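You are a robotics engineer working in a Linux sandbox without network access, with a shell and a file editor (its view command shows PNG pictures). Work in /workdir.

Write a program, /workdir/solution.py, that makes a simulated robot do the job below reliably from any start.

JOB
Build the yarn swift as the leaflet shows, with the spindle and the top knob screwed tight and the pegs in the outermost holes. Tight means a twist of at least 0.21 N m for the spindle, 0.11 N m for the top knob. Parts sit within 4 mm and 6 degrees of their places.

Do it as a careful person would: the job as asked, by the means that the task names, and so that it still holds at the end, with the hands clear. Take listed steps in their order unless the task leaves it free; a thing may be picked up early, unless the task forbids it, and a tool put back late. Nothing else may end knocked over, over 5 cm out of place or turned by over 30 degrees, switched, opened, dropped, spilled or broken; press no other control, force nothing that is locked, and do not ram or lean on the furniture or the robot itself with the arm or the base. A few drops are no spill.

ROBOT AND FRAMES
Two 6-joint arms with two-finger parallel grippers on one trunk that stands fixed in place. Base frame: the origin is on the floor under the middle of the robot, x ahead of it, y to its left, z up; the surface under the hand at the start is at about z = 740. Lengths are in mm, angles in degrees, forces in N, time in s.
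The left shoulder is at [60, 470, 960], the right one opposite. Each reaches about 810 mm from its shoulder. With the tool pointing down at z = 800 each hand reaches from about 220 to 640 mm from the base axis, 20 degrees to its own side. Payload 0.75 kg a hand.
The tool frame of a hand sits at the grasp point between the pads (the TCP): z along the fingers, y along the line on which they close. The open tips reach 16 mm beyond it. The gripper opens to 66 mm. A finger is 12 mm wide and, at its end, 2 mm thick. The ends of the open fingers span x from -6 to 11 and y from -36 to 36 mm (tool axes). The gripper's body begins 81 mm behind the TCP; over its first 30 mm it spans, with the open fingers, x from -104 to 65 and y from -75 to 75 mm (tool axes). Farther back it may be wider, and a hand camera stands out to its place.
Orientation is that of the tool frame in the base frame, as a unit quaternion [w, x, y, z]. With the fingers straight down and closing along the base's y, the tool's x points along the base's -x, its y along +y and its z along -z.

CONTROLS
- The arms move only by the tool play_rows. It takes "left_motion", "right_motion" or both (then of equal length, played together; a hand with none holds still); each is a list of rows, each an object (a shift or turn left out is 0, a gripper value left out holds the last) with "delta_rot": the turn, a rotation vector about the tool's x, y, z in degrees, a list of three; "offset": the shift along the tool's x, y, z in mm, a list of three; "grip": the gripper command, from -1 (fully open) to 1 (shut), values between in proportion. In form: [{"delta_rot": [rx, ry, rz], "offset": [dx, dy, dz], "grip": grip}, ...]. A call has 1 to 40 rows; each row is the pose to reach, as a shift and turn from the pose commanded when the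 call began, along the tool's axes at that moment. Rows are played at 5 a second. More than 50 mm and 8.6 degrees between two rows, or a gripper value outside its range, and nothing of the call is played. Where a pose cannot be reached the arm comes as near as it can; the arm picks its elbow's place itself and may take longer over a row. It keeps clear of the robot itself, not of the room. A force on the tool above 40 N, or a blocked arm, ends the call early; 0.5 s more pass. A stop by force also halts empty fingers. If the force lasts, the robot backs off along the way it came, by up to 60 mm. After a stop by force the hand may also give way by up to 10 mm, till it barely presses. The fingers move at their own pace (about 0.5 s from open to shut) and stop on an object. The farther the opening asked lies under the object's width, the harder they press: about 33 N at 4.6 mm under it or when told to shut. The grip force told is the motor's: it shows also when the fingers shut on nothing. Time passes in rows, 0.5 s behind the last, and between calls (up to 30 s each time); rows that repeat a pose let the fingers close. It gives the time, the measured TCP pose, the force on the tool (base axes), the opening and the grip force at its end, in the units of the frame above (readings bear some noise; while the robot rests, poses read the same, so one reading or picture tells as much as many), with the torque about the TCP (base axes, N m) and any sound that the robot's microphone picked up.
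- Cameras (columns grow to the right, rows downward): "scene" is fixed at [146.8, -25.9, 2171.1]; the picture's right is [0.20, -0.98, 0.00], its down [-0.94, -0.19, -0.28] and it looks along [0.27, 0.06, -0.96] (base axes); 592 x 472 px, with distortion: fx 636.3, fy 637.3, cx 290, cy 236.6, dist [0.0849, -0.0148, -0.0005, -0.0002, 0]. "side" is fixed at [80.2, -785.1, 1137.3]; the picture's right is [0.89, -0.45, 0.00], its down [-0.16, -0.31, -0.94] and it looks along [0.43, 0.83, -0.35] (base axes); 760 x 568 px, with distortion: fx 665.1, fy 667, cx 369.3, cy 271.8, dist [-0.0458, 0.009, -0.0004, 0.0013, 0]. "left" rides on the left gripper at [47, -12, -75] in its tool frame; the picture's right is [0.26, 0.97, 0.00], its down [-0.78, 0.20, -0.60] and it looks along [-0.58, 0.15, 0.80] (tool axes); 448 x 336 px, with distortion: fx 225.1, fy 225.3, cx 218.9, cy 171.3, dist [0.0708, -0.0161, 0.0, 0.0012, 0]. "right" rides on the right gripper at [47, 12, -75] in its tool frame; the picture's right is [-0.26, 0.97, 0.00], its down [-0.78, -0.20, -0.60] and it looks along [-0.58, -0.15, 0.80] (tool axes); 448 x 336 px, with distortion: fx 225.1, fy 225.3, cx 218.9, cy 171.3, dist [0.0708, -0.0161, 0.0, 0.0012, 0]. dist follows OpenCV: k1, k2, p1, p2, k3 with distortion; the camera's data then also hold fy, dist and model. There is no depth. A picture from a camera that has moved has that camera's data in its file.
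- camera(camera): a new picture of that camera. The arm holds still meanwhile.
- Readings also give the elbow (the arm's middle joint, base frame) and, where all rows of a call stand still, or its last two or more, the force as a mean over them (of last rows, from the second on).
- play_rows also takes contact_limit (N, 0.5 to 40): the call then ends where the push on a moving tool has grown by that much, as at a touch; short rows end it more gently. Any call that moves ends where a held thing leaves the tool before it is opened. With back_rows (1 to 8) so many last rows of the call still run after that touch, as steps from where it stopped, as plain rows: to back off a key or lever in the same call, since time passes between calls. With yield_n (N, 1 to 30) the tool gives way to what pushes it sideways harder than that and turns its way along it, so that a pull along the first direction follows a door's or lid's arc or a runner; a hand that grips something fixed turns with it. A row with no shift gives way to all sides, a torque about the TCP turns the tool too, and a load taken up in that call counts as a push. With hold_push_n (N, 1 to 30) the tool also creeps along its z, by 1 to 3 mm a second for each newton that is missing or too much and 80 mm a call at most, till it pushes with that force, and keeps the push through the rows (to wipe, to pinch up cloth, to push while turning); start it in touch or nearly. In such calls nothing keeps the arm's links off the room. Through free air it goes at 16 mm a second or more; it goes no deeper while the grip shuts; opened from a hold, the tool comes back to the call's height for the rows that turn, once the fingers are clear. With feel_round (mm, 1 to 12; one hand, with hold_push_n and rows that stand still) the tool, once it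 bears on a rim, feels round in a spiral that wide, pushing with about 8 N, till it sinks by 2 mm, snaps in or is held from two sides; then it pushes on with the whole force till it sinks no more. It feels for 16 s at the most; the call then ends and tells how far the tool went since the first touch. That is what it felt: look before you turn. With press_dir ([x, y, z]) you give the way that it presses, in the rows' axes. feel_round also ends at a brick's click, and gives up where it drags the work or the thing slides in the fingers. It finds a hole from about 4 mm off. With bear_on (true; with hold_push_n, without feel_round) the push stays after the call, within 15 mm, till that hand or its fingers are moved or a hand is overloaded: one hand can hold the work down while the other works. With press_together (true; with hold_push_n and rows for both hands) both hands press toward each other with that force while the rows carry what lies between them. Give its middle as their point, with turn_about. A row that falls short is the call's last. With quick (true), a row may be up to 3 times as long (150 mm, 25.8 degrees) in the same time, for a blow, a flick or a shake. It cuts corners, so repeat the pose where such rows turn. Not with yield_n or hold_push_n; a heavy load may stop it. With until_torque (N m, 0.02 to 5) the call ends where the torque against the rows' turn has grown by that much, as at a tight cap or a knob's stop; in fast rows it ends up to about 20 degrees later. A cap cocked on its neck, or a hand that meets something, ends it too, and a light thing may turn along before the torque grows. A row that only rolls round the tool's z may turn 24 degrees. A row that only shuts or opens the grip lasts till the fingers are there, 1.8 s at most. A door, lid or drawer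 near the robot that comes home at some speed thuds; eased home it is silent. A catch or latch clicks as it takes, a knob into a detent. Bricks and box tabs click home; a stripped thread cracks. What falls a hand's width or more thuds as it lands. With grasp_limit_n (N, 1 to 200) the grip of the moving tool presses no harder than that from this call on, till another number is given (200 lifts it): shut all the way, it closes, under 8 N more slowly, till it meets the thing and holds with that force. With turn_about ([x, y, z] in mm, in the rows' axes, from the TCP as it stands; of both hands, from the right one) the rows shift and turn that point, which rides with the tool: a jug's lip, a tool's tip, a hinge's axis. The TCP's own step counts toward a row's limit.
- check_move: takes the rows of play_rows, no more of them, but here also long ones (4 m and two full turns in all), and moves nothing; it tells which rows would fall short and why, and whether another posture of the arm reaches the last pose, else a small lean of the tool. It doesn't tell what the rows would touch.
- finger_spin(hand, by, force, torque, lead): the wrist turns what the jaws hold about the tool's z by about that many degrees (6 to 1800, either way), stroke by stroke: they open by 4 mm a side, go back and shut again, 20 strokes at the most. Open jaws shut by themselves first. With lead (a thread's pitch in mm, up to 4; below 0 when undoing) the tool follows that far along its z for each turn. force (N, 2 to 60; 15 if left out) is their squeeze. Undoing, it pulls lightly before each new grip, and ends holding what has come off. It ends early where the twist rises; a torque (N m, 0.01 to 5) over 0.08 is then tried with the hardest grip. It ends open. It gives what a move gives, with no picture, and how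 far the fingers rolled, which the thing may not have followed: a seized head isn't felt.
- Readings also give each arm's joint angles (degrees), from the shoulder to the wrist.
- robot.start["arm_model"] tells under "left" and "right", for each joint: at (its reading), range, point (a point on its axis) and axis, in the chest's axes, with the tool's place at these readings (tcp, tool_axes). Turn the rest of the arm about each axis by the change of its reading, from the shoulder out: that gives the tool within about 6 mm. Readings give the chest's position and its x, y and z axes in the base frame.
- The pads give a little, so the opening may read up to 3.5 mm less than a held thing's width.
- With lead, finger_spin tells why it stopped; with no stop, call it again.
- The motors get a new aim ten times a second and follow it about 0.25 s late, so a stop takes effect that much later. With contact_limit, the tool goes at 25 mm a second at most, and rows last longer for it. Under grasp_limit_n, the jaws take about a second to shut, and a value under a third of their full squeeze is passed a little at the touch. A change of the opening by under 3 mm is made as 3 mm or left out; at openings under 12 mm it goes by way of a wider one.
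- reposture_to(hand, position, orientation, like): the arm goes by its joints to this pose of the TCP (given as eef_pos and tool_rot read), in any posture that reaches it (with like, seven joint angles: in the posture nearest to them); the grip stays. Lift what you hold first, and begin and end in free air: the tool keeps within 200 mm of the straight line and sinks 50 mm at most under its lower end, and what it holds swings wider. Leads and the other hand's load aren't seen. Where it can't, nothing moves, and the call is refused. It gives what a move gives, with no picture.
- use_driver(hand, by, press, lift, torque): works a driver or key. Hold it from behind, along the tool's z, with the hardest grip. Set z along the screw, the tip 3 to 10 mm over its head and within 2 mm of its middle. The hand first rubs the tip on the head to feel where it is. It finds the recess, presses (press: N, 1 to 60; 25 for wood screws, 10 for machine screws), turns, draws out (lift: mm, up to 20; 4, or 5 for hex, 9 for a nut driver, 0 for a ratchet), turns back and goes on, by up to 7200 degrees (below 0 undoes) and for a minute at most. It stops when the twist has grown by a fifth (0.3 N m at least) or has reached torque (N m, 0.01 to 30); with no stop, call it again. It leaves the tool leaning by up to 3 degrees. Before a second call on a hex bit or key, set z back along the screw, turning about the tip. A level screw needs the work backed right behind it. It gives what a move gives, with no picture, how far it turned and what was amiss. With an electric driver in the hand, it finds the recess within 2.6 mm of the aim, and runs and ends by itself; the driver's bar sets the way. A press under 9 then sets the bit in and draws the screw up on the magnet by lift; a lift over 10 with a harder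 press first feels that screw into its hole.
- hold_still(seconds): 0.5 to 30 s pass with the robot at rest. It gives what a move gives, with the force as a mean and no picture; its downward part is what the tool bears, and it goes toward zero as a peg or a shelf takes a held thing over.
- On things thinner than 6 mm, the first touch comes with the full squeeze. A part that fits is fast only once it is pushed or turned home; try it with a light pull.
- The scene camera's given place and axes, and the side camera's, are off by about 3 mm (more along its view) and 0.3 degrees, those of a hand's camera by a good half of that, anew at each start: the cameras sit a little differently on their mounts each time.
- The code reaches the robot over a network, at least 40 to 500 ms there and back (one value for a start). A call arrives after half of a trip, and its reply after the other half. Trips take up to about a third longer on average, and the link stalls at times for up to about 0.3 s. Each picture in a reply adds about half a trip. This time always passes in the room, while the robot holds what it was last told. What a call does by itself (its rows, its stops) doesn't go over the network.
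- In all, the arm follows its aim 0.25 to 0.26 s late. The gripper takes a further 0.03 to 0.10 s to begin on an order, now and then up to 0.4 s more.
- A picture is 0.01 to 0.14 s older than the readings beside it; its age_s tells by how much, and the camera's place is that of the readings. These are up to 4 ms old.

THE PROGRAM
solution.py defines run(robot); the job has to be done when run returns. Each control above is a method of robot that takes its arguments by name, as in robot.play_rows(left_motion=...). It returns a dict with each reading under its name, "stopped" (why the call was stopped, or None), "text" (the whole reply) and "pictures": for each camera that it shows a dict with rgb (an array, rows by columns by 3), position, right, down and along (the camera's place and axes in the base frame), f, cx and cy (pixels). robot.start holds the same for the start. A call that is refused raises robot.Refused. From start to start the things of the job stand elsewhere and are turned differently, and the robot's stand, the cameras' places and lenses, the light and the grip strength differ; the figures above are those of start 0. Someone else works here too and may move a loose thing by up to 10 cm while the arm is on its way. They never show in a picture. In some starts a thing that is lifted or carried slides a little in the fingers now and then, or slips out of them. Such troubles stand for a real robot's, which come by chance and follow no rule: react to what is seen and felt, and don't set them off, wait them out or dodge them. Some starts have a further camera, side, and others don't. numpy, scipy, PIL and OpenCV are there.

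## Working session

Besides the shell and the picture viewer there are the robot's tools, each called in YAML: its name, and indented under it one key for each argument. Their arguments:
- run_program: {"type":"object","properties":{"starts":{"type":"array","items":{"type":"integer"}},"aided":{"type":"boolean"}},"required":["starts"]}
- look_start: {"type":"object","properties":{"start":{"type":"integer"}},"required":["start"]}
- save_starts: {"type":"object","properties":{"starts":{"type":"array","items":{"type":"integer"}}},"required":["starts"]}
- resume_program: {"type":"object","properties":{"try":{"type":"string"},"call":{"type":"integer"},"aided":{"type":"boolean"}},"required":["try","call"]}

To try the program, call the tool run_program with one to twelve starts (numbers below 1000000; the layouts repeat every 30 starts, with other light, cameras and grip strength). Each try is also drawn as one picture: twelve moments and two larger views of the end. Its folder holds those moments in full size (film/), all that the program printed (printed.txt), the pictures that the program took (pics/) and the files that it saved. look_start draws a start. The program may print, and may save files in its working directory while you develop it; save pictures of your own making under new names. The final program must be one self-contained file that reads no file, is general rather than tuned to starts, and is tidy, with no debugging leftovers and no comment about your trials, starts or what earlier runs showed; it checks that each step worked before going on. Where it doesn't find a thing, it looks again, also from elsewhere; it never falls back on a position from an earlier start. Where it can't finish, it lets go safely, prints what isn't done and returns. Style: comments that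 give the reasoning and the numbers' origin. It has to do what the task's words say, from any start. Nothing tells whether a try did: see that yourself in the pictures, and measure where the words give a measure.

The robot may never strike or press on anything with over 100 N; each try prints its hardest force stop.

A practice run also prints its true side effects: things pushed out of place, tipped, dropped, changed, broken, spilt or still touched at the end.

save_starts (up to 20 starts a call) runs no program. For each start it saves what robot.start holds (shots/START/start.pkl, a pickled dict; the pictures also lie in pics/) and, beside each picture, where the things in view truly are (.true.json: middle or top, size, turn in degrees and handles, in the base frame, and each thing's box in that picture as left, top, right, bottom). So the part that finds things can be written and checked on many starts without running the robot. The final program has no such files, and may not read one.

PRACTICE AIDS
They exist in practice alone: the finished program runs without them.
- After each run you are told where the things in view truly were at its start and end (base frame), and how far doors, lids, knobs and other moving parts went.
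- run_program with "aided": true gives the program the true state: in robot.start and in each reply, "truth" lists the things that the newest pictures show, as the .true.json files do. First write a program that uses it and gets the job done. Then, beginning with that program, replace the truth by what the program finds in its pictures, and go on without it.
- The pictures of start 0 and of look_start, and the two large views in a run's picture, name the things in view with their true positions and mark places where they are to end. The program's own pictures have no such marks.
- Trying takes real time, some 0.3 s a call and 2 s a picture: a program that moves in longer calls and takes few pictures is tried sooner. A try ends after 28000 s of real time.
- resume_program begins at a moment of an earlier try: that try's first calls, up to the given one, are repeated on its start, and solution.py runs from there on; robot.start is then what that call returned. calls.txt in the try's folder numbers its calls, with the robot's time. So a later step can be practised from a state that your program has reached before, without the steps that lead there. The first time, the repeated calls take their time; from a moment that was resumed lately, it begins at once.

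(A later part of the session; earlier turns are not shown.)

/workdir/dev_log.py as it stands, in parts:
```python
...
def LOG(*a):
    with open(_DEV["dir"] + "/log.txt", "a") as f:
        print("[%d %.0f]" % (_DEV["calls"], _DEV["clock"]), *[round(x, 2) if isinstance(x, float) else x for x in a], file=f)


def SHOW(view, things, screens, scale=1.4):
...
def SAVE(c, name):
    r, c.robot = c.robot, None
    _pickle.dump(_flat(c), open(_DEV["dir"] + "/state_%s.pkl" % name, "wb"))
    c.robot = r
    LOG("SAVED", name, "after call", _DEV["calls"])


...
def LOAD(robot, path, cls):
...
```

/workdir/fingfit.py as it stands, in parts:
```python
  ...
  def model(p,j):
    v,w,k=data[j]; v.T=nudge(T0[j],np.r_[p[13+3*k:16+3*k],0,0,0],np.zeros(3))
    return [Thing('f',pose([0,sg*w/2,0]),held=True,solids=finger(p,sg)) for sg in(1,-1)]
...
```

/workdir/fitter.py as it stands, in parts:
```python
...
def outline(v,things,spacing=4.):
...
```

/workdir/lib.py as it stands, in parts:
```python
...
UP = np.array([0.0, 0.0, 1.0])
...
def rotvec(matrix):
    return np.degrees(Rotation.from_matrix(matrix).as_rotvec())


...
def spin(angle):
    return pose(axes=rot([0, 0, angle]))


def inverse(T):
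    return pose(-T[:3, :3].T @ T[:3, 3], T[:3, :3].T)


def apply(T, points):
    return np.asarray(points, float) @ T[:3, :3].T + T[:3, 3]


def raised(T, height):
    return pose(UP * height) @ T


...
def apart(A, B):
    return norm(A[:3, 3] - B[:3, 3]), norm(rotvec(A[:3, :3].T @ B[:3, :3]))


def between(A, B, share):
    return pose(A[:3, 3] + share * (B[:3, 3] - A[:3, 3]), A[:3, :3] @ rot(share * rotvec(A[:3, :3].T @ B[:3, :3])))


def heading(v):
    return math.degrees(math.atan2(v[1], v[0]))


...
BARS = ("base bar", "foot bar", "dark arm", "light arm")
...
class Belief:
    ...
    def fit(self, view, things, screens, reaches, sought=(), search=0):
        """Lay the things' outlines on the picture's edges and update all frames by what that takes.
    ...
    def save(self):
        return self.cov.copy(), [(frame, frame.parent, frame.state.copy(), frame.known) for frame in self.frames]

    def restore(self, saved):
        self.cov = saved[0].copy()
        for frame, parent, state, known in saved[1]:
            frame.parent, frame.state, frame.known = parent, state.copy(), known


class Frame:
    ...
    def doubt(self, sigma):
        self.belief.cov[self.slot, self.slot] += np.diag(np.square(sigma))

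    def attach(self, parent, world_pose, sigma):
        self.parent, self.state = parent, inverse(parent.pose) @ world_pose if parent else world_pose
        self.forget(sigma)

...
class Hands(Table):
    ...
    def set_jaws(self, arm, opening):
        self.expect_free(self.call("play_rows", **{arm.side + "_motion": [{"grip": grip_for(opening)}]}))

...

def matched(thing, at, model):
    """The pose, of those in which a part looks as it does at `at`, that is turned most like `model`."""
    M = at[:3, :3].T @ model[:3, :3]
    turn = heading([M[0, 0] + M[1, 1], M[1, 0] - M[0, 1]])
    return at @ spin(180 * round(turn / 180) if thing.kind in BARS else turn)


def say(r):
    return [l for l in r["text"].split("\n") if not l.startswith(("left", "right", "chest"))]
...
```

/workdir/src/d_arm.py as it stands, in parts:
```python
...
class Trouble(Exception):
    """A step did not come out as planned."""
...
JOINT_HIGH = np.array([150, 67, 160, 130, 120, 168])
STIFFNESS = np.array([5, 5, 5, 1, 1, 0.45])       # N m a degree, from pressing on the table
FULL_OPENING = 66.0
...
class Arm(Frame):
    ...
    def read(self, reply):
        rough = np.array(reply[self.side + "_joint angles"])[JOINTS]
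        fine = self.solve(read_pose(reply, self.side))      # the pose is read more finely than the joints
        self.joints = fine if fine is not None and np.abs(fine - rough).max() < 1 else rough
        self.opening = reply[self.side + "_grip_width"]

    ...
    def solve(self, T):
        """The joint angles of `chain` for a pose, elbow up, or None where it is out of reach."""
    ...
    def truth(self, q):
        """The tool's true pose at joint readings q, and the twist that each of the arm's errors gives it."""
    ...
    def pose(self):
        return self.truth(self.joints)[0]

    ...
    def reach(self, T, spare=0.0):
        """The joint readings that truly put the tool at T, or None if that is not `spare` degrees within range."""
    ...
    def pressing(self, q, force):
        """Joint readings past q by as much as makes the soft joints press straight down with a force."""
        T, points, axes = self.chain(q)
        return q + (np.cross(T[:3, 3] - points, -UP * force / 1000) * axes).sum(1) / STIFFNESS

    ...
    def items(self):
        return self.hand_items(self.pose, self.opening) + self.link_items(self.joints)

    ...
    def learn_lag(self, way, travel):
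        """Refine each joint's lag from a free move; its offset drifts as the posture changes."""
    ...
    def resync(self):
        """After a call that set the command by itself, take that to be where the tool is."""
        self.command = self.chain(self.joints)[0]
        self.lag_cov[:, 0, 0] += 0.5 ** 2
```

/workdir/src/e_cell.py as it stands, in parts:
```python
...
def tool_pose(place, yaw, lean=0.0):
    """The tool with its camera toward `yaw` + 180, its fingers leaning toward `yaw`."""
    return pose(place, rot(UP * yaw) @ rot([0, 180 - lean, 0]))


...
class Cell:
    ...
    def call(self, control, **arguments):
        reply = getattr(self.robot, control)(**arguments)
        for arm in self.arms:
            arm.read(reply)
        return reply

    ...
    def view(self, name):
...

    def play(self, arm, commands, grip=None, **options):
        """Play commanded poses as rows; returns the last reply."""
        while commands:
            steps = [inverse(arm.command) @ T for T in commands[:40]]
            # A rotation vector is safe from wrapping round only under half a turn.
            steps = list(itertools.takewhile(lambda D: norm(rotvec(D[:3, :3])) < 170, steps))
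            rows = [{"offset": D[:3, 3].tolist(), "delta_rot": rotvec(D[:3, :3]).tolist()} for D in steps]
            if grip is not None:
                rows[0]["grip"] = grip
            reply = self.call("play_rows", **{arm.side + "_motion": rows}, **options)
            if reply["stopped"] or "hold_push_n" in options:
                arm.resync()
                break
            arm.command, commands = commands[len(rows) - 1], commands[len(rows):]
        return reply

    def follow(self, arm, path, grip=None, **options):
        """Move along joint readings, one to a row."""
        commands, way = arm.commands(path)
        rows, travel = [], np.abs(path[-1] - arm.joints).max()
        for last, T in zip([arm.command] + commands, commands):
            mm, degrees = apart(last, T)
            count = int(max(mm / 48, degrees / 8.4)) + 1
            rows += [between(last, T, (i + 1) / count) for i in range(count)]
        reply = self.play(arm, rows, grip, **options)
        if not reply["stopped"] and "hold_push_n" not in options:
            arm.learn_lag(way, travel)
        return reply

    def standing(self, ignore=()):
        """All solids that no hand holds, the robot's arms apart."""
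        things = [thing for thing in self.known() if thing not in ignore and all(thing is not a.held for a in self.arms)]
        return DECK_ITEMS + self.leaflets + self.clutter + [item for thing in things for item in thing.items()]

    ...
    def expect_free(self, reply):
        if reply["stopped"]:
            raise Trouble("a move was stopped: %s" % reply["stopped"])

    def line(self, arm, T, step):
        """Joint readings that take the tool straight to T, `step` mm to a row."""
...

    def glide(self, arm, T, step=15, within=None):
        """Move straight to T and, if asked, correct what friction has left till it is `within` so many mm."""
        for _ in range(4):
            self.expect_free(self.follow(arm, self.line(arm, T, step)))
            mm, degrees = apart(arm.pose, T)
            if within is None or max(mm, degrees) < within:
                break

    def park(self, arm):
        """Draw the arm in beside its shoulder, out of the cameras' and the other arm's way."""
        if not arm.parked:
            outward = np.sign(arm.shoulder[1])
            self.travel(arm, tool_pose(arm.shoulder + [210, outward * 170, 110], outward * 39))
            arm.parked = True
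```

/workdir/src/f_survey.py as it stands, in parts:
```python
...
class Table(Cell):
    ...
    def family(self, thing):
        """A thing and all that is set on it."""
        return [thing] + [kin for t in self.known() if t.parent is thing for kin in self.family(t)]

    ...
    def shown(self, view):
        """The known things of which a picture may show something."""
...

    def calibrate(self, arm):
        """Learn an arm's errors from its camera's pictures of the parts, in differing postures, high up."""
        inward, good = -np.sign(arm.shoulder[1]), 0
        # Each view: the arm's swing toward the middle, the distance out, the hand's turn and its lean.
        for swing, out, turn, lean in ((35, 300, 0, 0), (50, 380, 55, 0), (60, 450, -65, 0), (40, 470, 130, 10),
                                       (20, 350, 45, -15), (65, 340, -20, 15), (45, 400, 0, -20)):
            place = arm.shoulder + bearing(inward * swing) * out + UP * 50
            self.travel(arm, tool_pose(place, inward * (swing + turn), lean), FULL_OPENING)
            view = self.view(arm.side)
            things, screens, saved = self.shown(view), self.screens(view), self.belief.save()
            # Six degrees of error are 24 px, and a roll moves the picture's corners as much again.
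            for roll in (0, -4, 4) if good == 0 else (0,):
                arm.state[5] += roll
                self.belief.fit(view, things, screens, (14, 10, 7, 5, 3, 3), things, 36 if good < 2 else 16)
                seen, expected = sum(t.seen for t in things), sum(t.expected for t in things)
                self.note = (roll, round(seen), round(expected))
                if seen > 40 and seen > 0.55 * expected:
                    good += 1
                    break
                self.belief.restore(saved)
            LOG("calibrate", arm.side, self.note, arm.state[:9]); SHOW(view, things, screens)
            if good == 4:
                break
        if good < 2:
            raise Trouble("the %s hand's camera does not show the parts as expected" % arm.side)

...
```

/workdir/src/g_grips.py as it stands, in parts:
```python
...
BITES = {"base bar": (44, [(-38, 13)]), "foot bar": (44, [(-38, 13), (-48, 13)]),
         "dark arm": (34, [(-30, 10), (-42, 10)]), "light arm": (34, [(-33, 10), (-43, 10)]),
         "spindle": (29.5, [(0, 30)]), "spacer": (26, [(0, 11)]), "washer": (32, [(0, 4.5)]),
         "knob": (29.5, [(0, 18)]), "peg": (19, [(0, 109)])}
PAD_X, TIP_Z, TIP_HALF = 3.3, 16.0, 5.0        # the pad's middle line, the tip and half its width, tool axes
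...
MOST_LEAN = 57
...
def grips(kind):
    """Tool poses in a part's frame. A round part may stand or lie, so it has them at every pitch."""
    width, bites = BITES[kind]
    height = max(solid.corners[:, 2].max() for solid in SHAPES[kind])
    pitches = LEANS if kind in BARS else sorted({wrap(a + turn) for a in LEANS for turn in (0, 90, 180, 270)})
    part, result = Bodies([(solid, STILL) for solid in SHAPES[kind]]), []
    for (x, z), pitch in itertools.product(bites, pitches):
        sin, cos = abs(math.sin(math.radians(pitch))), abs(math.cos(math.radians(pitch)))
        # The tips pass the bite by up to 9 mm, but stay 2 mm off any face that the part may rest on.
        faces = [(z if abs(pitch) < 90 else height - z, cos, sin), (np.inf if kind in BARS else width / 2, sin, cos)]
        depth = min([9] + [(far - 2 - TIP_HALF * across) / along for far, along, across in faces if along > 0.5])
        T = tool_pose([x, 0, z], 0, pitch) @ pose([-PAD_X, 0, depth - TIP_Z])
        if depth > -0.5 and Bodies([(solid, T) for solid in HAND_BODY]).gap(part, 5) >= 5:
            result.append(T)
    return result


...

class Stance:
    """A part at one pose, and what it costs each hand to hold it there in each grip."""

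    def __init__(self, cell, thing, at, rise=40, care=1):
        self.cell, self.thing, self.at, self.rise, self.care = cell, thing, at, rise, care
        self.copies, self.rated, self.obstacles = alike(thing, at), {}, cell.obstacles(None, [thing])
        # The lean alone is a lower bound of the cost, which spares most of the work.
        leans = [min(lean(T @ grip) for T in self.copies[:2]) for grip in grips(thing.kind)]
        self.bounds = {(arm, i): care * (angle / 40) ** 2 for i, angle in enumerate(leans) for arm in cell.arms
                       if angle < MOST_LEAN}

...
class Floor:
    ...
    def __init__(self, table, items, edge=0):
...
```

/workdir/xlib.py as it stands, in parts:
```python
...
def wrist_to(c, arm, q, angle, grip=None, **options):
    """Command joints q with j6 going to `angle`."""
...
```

```bash
cd /workdir && cat runs/021_start6/log.txt | cut -c1-220 | grep -v "sight\|look\|command\|wrist 155"
```

```text
[376 0] [34.02 37.02 70.32  1.56 71.87 -6.4 ]
[377 721] wrist -150 {'until_torque': 0.15} ['clock: 720.9'] j6 -149.17 d [-1.16 -0.26 -0.85] 27.9 [0.07, 0.24, 0.09] [-5.1, 4.9, 15.9]
[380 723] knob [ -0.12  -0.03 107.06] [488.55 176.15 740.  ] 95.73 -40.48 in tool [ 2.09 -0.72  9.05]
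[381 727] wrist 65 {} ['clock: 727.2'] j6 64.19 d [ 0.46 -0.81  0.26] 40.0 [-0.01, -0.13, -0.1] [-6.3, 3.3, 0.5]
[387 743] wrist -150 {'until_torque': 0.08} ['clock: 742.9'] j6 -149.31 d [ 0.8   0.39 -2.69] 28.4 [-0.1, 0.03, 0.08] [-0.6, 0.2, 6.8]
[388 743] knob [ -0.11  -0.02 106.47] [488.84 175.69 740.  ] 95.76 -40.57 in tool [-1.41 -0.02  7.04]
[394 762] wrist -150 {'until_torque': 0.08} ['clock: 761.8'] j6 -149.34 d [ 3.37  1.06 -3.1 ] 28.4 [0.04, 0.11, 0.07] [3.4, -2.1, 6.3]
[395 762] knob [ -0.12  -0.03 105.53] [491.19 174.6  740.  ] 95.55 -40.77 in tool [-3.05 -0.02  4.85]
[401 780] wrist -150 {'until_torque': 0.08} ['clock: 780.3'] j6 -149.0 d [ 3.88  1.56 -4.2 ] 27.7 [-0.1, -0.12, 0.09] [0.7, 0.4, 3.3]
[402 780] knob [ -0.14  -0.06 104.68] [493.63 173.86 740.  ] 95.29 -41.08 in tool [-4.49 -0.17  0.88]
[408 800] wrist -150 {'until_torque': 0.08} ['clock: 799.5'] j6 -149.55 d [ 4.36  2.85 -4.6 ] 25.7 [-0.18, -0.07, 0.07] [3.5, -1.3, 4.0]
[409 800] knob [ -0.14  -0.08 103.53] [496.51 172.93 740.  ] 94.65 -41.75 in tool [-5.93  0.03 -3.16]
[416 813] knob [ -0.15   0.02 103.21] [500.47 172.49 740.  ] 95.07 -42.83 in tool [-5.99  0.04 -4.44]
[416 813] SAVED snug after call 416
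[419 818] wrist 85.1 {} ['clock: 817.9'] j6 86.3 d [ 0.09 -0.   -0.01] 25.2 [0.27, 0.19, 0.09] [-1.8, 1.0, 13.5]
[420 819] wrist 84.6 {} ['clock: 818.9'] j6 85.77 d [-0.  0. -0.] 25.2 [0.19, 0.14, 0.07] [-2.1, 1.5, 12.8]
[421 820] wrist 84.1 {} ['clock: 820.0'] j6 85.15 d [-0.1  0.  -0. ] 25.2 [0.21, 0.13, 0.13] [-2.2, 0.3, 14.2]
[422 821] wrist 83.4 {} ['clock: 821.1'] j6 84.7 d [ 0.   -0.01  0.01] 25.2 [0.21, 0.15, 0.13] [-2.4, 0.6, 13.0]
[423 822] wrist 83.0 {} ['clock: 822.1'] j6 84.1 d [-0.    0.01 -0.01] 25.2 [0.19, 0.2, 0.12] [-2.8, 0.8, 12.9]
[424 823] wrist 82.4 {} ['clock: 823.2'] j6 83.2 d [-0.  0. -0.] 25.2 [0.16, 0.1, 0.11] [-3.1, 1.1, 12.6]
[425 824] wrist 81.5 {} ['clock: 824.3'] j6 82.36 d [-0.11 -0.   -0.01] 25.2 [0.14, 0.09, 0.11] [-4.0, 0.8, 12.7]
[426 825] wrist 80.7 {} ['clock: 825.4'] j6 81.84 d [-0.  0. -0.] 25.2 [0.18, 0.17, 0.11] [-2.4, 1.4, 13.5]
[427 826] wrist 80.1 {} ['clock: 826.4'] j6 81.43 d [0.01 0.1  0.01] 25.2 [0.06, 0.12, 0.1] [-3.8, 1.2, 13.5]
[428 828] wrist 79.7 {} ['clock: 827.5'] j6 80.58 d [-0.1   0.01 -0.01] 25.2 [0.15, 0.16, 0.11] [-1.8, 1.1, 12.2]
[429 829] wrist 78.9 {} ['clock: 828.6'] j6 79.68 d [-0.  0. -0.] 25.2 [0.13, 0.1, 0.14] [-2.5, 0.8, 12.6]
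[430 830] wrist 78.0 {} ['clock: 829.6'] j6 79.38 d [ 0.   -0.01  0.01] 25.2 [-0.08, 0.52, 0.2] [-0.3, 0.0, 12.6]
[431 830] knob [ -0.14  -0.01 103.34] [501.09 172.43 740.  ] 94.9 -43.0 in tool [-6.09  0.22 -4.91]
[434 833] knob [ -0.14  -0.05 103.44] [501.18 172.32 740.  ] 94.91 -42.99 in tool [-5.62  3.2  -4.11]
[435 836] SAVED tight after call 435
[435 836] cpu 2.2
```

```bash
cd /workdir && python3 - <<'EOF'
p='/workdir/src/e_cell.py'; s=open(p).read()
a=s.index("    def play(self, arm, commands"); b=s.index("    def standing(self")
s=s[:a]+'''    def play(self, arm, commands, grip=None, **options):
        """Play commanded poses as rows, with more between them where a step is too long; returns the last reply."""
        poses = []
        for last, T in zip([arm.command] + commands, commands):
            mm, degrees = apart(last, T)
            count = int(max(mm / 48, degrees / 8.4)) + 1
            poses += [between(last, T, (i + 1) / count) for i in range(count)]
        for i in range(0, len(poses), 40):
            steps = [inverse(arm.command) @ T for T in poses[i:i + 40]]
            rows = [{"offset": D[:3, 3].tolist(), "delta_rot": rotvec(D[:3, :3]).tolist()} for D in steps]
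            if grip is not None:
                rows[0]["grip"] = grip
            reply = self.call("play_rows", **{arm.side + "_motion": rows}, **options)
            arm.command = arm.command @ steps[-1]
            if reply["stopped"]:
                arm.resync()
                break
        return reply

    def follow(self, arm, path, grip=None, free=True, **options):
        """Move along joint readings, one to a row; a move through free air teaches the joints' lag."""
        commands, way = arm.commands(path)
        travel = np.abs(path[-1] - arm.joints)[:5].max()
        reply = self.play(arm, commands, grip, **options)
        if free and not reply["stopped"]:
            arm.learn_lag(way, travel)
        return reply

'''+s[b:]
s=s.replace('''    def glide(self, arm, T, step=15, within=None):''','''    def glide(self, arm, T, step=15, within=None, free=True):''')
s=s.replace('''self.expect_free(self.follow(arm, self.line(arm, T, step)))''','''self.expect_free(self.follow(arm, self.line(arm, T, step), free=free))''')
s=s.replace('''    def park(self, arm):''','''    def press(self, arm, force):
        """Bear straight down with a force; with none, the joints are left slack within their friction."""
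        self.expect_free(self.follow(arm, [arm.pressing(arm.joints, force)], free=False))

    def park(self, arm):''')
open(p,'w').write(s)
p='/workdir/src/d_arm.py'; s=open(p).read()
s=s.replace("STIFFNESS = np.array([5, 5, 5, 1, 1, 0.45])       # N m a degree, from pressing on the table","STIFFNESS = np.array([5, 5, 5, 1, 1, 0.18])       # N m a degree, from force readings against the lag")
s=s.replace('''"""After a call that set the command by itself, take that to be where the tool is."""''','''"""After a stop, the commanded pose is the measured one."""''')
open(p,'w').write(s)

p='/workdir/src/g_grips.py'; s=open(p).read()
s=s.replace('''        T = tool_pose([x, 0, z], 0, pitch) @ pose([-PAD_X, 0, depth - TIP_Z])''','''        # The knob is turned as it is held, so it goes on the wrist's axis rather than the pad's middle.
        T = tool_pose([x, 0, z], 0, pitch) @ pose([0 if kind == "knob" and pitch == 0 else -PAD_X, 0, depth - TIP_Z])''')
s=s.replace("def __init__(self, cell, thing, at, rise=40, care=1):","def __init__(self, cell, thing, at, rise=40, care=1, most_lean=MOST_LEAN):")
s=s.replace("                       if angle < MOST_LEAN}","                       if angle < most_lean}")
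s=s.replace('''class Stance:''','''def matched(thing, at, model):
    """The pose, of those in which a part looks as it does at `at`, that is turned most like `model`."""
    M = at[:3, :3].T @ model[:3, :3]
    turn = heading([M[0, 0] + M[1, 1], M[1, 0] - M[0, 1]])
    return at @ spin(180 * round(turn / 180) if thing.kind in BARS else turn)


class Stance:''')
open(p,'w').write(s)

p='/workdir/src/f_survey.py'; s=open(p).read()
s=s.replace('''    def calibrate(self, arm):''','''    def explain(self, view, groups, guesses=(), search=0, enough=0.6):
        """Fit a picture so that it shows each group of things; false, with nothing changed, if it doesn't.

        The fit starts from the belief and then from each guess (frames and their states) till it shows
        `enough` of every group's outline. With `search`, the first group may be so many pixels off.
        """
        screens, saved, best = self.screens(view), self.belief.save(), (0.4, None)
        for guess in [{}, *guesses]:
            for frame, state in guess.items():
                frame.state = state
            things = list(dict.fromkeys(self.shown(view) + sum(groups, [])))
            self.belief.fit(view, things, screens, (7, 5, 3, 3), groups[0], search)
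            support = min(sum(t.seen for t in group) / max(12, sum(t.expected for t in group)) for group in groups)
            LOG("explain", [(g[0].kind, round(sum(t.seen for t in g)), round(sum(t.expected for t in g))) for g in groups])
            best = max(best, (support, self.belief.save()), key=first)
            self.belief.restore(saved)
            if support >= enough:
                break
        if best[1]:
            self.belief.restore(best[1])
        SHOW(view, things, screens)
        return bool(best[1])

    def calibrate(self, arm):''')
open(p,'w').write(s)
EOF
cat > src/i_fits.py <<'EOF'
# ---------------------------------------------------------------- fitting and screwing

STROKE = 150                           # the wrist's turn to either side; its range is 175


class Fitter(Hands):
    """Putting parts into and onto one another."""

    def watch(self, arm, thing):
        """Measure a part that sits on the swift, and the swift, which the work on it may have shifted or turned."""
        base, dark = self.part["base bar"], self.part["dark arm"]
        base.doubt([2, 2, 0, 0, 0, 3])
        top = dark if dark.parent is base else base
        top.doubt([0, 0, 0, 0, 0, 3])
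        guesses = [{top: top.state @ spin(angle)} for angle in (7, -7, 14, -14, 22, -22)]
        swift = [t for t in self.family(top) if t.kind in BARS]
        if not self.explain(self.view(arm.side), [swift, [thing]], guesses, 8):
            raise Trouble("the %s is not seen on the swift" % thing.kind)

    def over_axis(self, arm, thing, height, wrist):
        """Joint readings with the wrist's axis on an upright part's, `height` above its grip."""
        place = apply(thing.pose, [0, 0, BITES[thing.kind][1][0][1]]) + UP * (height + TIP_Z - 8)
        q = arm.reach(tool_pose(place, heading(place - arm.shoulder)), -3)
        if q is None:
            raise Trouble("the %s hand does not reach over the %s" % (arm.side, thing.kind))
        return np.r_[q[:5], wrist]

    def twist(self, arm, reply):
        """The torque that the wrist puts on what it holds, its own friction included."""
        return -np.dot(reply[arm.side + "_torque"], arm.pose[:3, 2])

    def tighten(self, arm, torque, push):
        """Wind the soft wrist up in steps too small to overshoot, till it reads a torque twice running."""
        q, reading, held = arm.pressing(arm.joints, push), 0.0, 0
        for _ in range(25):
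            reply = self.follow(arm, [q] * 2, free=False)
            self.expect_free(reply)
            reading = self.twist(arm, reply)
            LOG("tighten", reading, arm.joints[5], arm.solve(arm.command)[5], arm.opening, arm.pose[2, 3], reply[arm.side + "_contact_force"])
            held = held + 1 if reading >= torque else 0
            if held == 2 or abs(q[5]) > JOINT_HIGH[5]:
                break
            q[5] += arm.sense * max(0, torque + 0.04 - reading) / STIFFNESS[5]
        return held == 2

    def screw(self, arm, thing, seat, torque, push):
        """Run a part down its thread to a height over the base and tighten it, a stroke of the wrist at a time.

        The hand bears down as it turns, so that the table's friction holds the swift against the twist.
        """
        width, start, end = BITES[thing.kind][0], -arm.sense * STROKE, arm.sense * STROKE
        heights, running = [], []
        for _ in range(16):
            self.expect_free(self.follow(arm, arm.rows([arm.joints, self.over_axis(arm, thing, 0, start)], 1.0)))
            thing.doubt([0, 0, 1.5, 0.3, 0.3, 0])
            self.watch(arm, thing)
            heights.append(thing.state[2, 3])
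            aim = arm.truth(self.over_axis(arm, thing, 0, arm.joints[5]))[0]
            LOG("stroke", heights[-1], aim[:3, 3] - arm.place, self.part["base bar"].place)
            if apart(aim, arm.pose)[0] > 1.3:
                self.glide(arm, aim, within=1.0)
            self.set_jaws(arm, 0)
            if not width - 5.5 < arm.opening < width + 2:
                raise Trouble("the %s is not between the jaws" % thing.kind)
            q = arm.pressing(arm.joints, push / 2)
            self.press(arm, push / 2)
            reply = self.follow(arm, [np.r_[q[:5], a] for a in np.linspace(start, end, 39)[1:]], free=False, until_torque=0.12)
            LOG("rolled", arm.joints[5], self.twist(arm, reply), reply[arm.side + "_contact_force"])
            # While the thread runs freely the reading is friction, which doesn't count toward the twist.
            if reply["stopped"] or self.twist(arm, reply) > np.median(running or [0.1]) + 0.12:
                tight = self.tighten(arm, torque + np.median(running or [0.1]), push)
            else:
                tight = running.append(self.twist(arm, reply))
            self.press(arm, 0)
            self.set_jaws(arm, width + 10)
            if tight:
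                thing.doubt([0, 0, 1.5, 0.3, 0.3, 0])
                self.watch(arm, thing)
                LOG("tight at", thing.state[2, 3])
                if thing.state[2, 3] > seat + 2:
                    raise Trouble("the %s binds before its seat" % thing.kind)
                return
        raise Trouble("the %s does not come tight" % thing.kind)


EOF
cat > x7.py <<'EOF'
def run(robot):
    c = LOAD(robot, "/workdir/runs/020_start6/state_knobon.pkl", Fitter)
    base, foot, spindle, dark, light, knob = (c.part[k] for k in ("base bar", "foot bar", "spindle", "dark arm", "light arm", "knob"))
    arm = c.left
    c.press(arm, 3)
    q = arm.solve(arm.command)
    wrist_to(c, arm, q, -150, until_torque=0.15, step=15)
    c.press(arm, 0)
    c.set_jaws(arm, 40)
    knob.attach(base, base.pose @ pose([0, 0, 107.5]), [.3, .3, 1, 1, 1, 0]); arm.held = None
    c.watch(arm, knob)
    c.screw(arm, knob, 104, 0.18, 6)
    SAVE(c, "tight0")
    c.glide(arm, raised(arm.pose, 50))
    SAVE(c, "tight")
EOF
python3 build.py xlib.py x7.py dev_log.py
```

```text
(no output)
```

resume_program:
  try: "020_start6"
  call: 376

```text
start 6: the program ran to its end; ended at 932 s after 90 calls; force stops 0; side effects: none; picture: runs/022_start6/film.png
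truly, at the start (base frame, mm): swift base bar middle [568.0, 96.0, 752.0], turned -96.0 degrees; swift foot bar middle [383.0, 363.0, 752.0], turned -84.0 degrees; spacer middle [229.0, 379.0, 750.0], turned 30.0 degrees; thick washer middle [496.0, -75.0, 744.0], turned 164.0 degrees; swift arm middle [265.0, -143.0, 749.0], turned 95.0 degrees; swift arm middle [297.0, 312.0, 749.0], turned -92.0 degrees; thick washer middle [406.0, 92.0, 744.0], turned 77.0 degrees; yarn peg middle [411.0, -124.0, 807.0], turned -102.0 degrees; yarn peg middle [401.0, -171.0, 807.0], turned -102.0 degrees; yarn peg middle [392.0, -217.0, 807.0], turned -102.0 degrees; yarn peg middle [382.0, -264.0, 807.0], turned -102.0 degrees; spindle middle [564.0, 322.0, 755.0], turned -69.0 degrees; top knob middle [468.0, 377.0, 752.0], turned 153.0 degrees; peg block middle [396.0, -194.0, 755.0], turned -102.0 degrees; spindle block middle [468.0, 490.0, 754.0], turned -90.0 degrees; leaflet middle [759.0, 101.0, 873.0], turned -80.0 degrees
truly, at the end (base frame, mm): swift base bar middle [485.0, 176.0, 752.0], turned -84.0 degrees; swift foot bar middle [485.0, 176.0, 752.0], turned -174.0 degrees; thick washer middle [485.0, 176.0, 836.0], turned 118.0 degrees; swift arm middle [485.0, 175.0, 823.0], turned 107.0 degrees; swift arm middle [485.0, 175.0, 823.0], turned 17.0 degrees; yarn peg middle [411.0, -124.0, 807.0], turned -102.0 degrees; yarn peg middle [401.0, -171.0, 807.0], turned -102.0 degrees; yarn peg middle [392.0, -217.0, 807.0], turned -102.0 degrees; yarn peg middle [382.0, -264.0, 807.0], turned -102.0 degrees; top knob middle [485.0, 176.0, 854.0], turned 149.0 degrees; leaflet middle [759.0, 101.0, 873.0], turned -80.0 degrees; spindle block middle [468.0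, 490.0, 754.0], turned -90.0 degrees; cork brake ring middle [328.0, -580.0, 744.0], turned -90.0 degrees; yarn guide post middle [458.0, -590.0, 808.0], turned -90.0 degrees; cork brake ring middle [358.0, -500.0, 744.0], turned -90.0 degrees; steel rod middle [536.0, -528.0, 836.0], turned -90.0 degrees
Traceback (most recent call last):
  File "solution.py", line 1760, in run
    _run(robot if type(robot).__name__ == "Replay" else Recorder(robot))
    ~~~~^^^^^^^^^^^^^^^^^^^^^^^^^^^^^^^^^^^^^^^^^^^^^^^^^^^^^^^^^^^^^^^^
  File "solution.py", line 1667, in run
    c.screw(arm, knob, 104, 0.18, 6)
    ~~~~~~~^^^^^^^^^^^^^^^^^^^^^^^^^
  File "solution.py", line 1489, in screw
    self.watch(arm, thing)
    ~~~~~~~~~~^^^^^^^^^^^^
  File "solution.py", line 1451, in watch
    raise Trouble("the %s is not seen on the swift" % thing.kind)
<run_path>.Trouble: the knob is not seen on the swift
```

```bash
cd /workdir && cat runs/022_start6/log.txt | cut -c1-200 | grep -v "sight\|look\|command\|wrist 155"
```

```text
[378 722] wrist -150 {'until_torque': 0.15} ['clock: 722.3'] j6 -149.04 d [-3.26  0.35 -0.61] 27.9 [-0.06, 0.14, 0.09] [-5.9, 4.2, 13.0]
[381 725] explain [('dark arm', 87, 136), ('knob', 36, 56)]
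[384 736] explain [('dark arm', 172, 246), ('knob', 29, 54)]
[384 736] explain [('dark arm', 6, 215), ('knob', 29, 54)]
[384 736] explain [('dark arm', 13, 244), ('knob', 31, 55)]
[384 736] explain [('dark arm', 3, 169), ('knob', 25, 55)]
[384 736] explain [('dark arm', 4, 250), ('knob', 27, 54)]
[384 736] explain [('dark arm', 3, 160), ('knob', 23, 54)]
[384 736] explain [('dark arm', 5, 265), ('knob', 28, 54)]
[384 736] stroke 107.99 [0.58 1.44 0.55] [486.61 177.03 740.  ]
[388 751] rolled -149.58 0.06 [-3.3, 1.4, 8.9]
[393 764] explain [('dark arm', 168, 244), ('knob', 35, 51)]
[393 764] stroke 106.76 [-1.39 -0.24  0.21] [486.58 177.16 740.  ]
[397 777] rolled -149.71 0.1 [-0.2, -0.5, 8.7]
[402 790] explain [('dark arm', 168, 247), ('knob', 36, 56)]
[402 790] stroke 105.7 [-0.52  0.51  0.99] [486.65 177.19 740.  ]
[405 806] rolled -149.48 0.09 [-4.3, 2.9, 8.6]
[410 818] explain [('dark arm', 169, 249), ('knob', 37, 53)]
[410 818] stroke 104.41 [-0.88  0.02  2.09] [486.92 177.28 740.  ]
[417 837] rolled -149.79 0.1 [-3.5, 2.2, 6.4]
[422 850] explain [('dark arm', 168, 248), ('knob', 38, 56)]
[422 850] stroke 103.3 [-0.43  0.24  0.39] [486.98 177.5  740.  ]
[425 866] rolled -149.51 0.1 [-3.8, 1.9, 7.5]
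[430 879] explain [('dark arm', 169, 249), ('knob', 39, 55)]
[430 879] stroke 102.17 [-0.46  0.95  0.81] [486.99 177.52 740.  ]
[437 892] rolled 38.42 -0.21 [-2.9, 2.2, -0.6]
[438 894] tighten -0.08 38.87 38.37 25.6 855.99 [-3.2, 1.3, 13.5]
[439 895] tighten 0.13 37.31 35.9 25.6 856.0 [-4.0, 1.8, 13.1]
[440 896] tighten 0.13 36.38 34.87 25.6 855.99 [1.0, -0.6, 14.1]
[441 897] tighten 0.14 34.75 33.83 25.6 855.89 [2.5, -2.1, 15.1]
[442 899] tighten 0.1 34.18 32.85 25.6 856.01 [3.8, -4.4, 14.6]
[443 900] tighten 0.14 33.16 31.6 25.6 856.01 [-4.8, 2.1, 11.7]
[444 901] tighten 0.11 31.92 30.59 25.6 856.0 [-4.8, 1.6, 11.4]
[445 903] tighten 0.14 30.55 29.42 25.6 855.9 [1.7, -3.2, 15.5]
[446 904] tighten 0.13 29.46 28.41 25.6 855.9 [1.7, -2.7, 15.8]
[447 905] tighten 0.14 29.01 27.34 25.6 855.9 [2.6, -4.5, 15.7]
[448 906] tighten 0.11 27.84 26.32 25.6 855.9 [1.4, -1.8, 16.0]
[449 908] tighten 0.19 26.7 25.18 25.6 856.01 [-4.5, 0.5, 11.3]
[450 909] tighten 0.15 25.8 24.44 25.6 856.01 [-3.4, 1.4, 12.0]
[451 910] tighten 0.17 24.97 23.52 25.6 856.0 [-4.4, 1.5, 12.4]
[452 912] tighten 0.17 23.99 22.67 25.6 855.89 [1.0, -2.3, 16.1]
[453 913] tighten 0.16 23.0 21.83 25.6 855.9 [1.7, -2.2, 15.5]
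[454 914] tighten 0.16 22.48 20.95 25.6 856.0 [-5.2, 2.3, 11.1]
[455 915] tighten 0.17 21.41 20.09 25.6 855.9 [0.6, -1.7, 15.6]
[456 917] tighten 0.13 20.66 19.23 25.6 856.0 [5.1, -5.5, 15.2]
[457 918] tighten 0.13 19.51 18.19 25.6 855.99 [-5.1, 3.5, 11.8]
[458 919] tighten 0.12 18.82 17.16 25.6 855.91 [1.1, -0.8, 13.8]
[459 920] tighten 0.12 17.45 16.05 25.6 855.91 [0.9, -2.9, 14.7]
[460 922] tighten 0.14 16.11 14.96 25.6 856.0 [1.8, -3.2, 13.1]
[461 923] tighten 0.13 15.39 13.96 25.6 856.01 [-0.1, -2.1, 13.7]
[462 924] tighten 0.23 14.37 12.91 25.6 856.01 [-5.1, 2.0, 13.0]
[466 931] explain [('dark arm', 3, 243), ('knob', 19, 45)]
[466 931] explain [('dark arm', 6, 205), ('knob', 18, 46)]
[466 931] explain [('dark arm', 3, 247), ('knob', 22, 45)]
[466 931] explain [('dark arm', 2, 168), ('knob', 17, 45)]
[466 931] explain [('dark arm', 2, 258), ('knob', 22, 46)]
[466 931] explain [('dark arm', 3, 147), ('knob', 17, 45)]
[466 931] explain [('dark arm', 5, 250), ('knob', 22, 45)]
[466 931] Traceback (most recent call last):
  File "solution.py", line 1760, in run
    _run(robot if type(robot).__name__ == "Replay" else Recorder(robot))
    ~~~~^^^^^^^^^^^^^^^^^^^^^^^^^^^^^^^^^^^^^^^^^^^^^^^^^^^^^^^^^^^^^^^^
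  File "solution.py", line 1667, in run
    c.screw(arm, knob, 104, 0.18, 6)
    ~~~~~~~^^^^^^^^^^^^^^^^^^^^^^^^^
  File "solution.py", line 1489, in screw
    self.watch(arm, thing)
    ~~~~~~~~~~^^^^^^^^^^^^
  File "solution.py", line 1451, in watch
    raise Trouble("the %s is not seen on the swift" % thing.kind)
<run_path>.Trouble: the knob is not seen on the swift

[466 931] cpu 4.25
```

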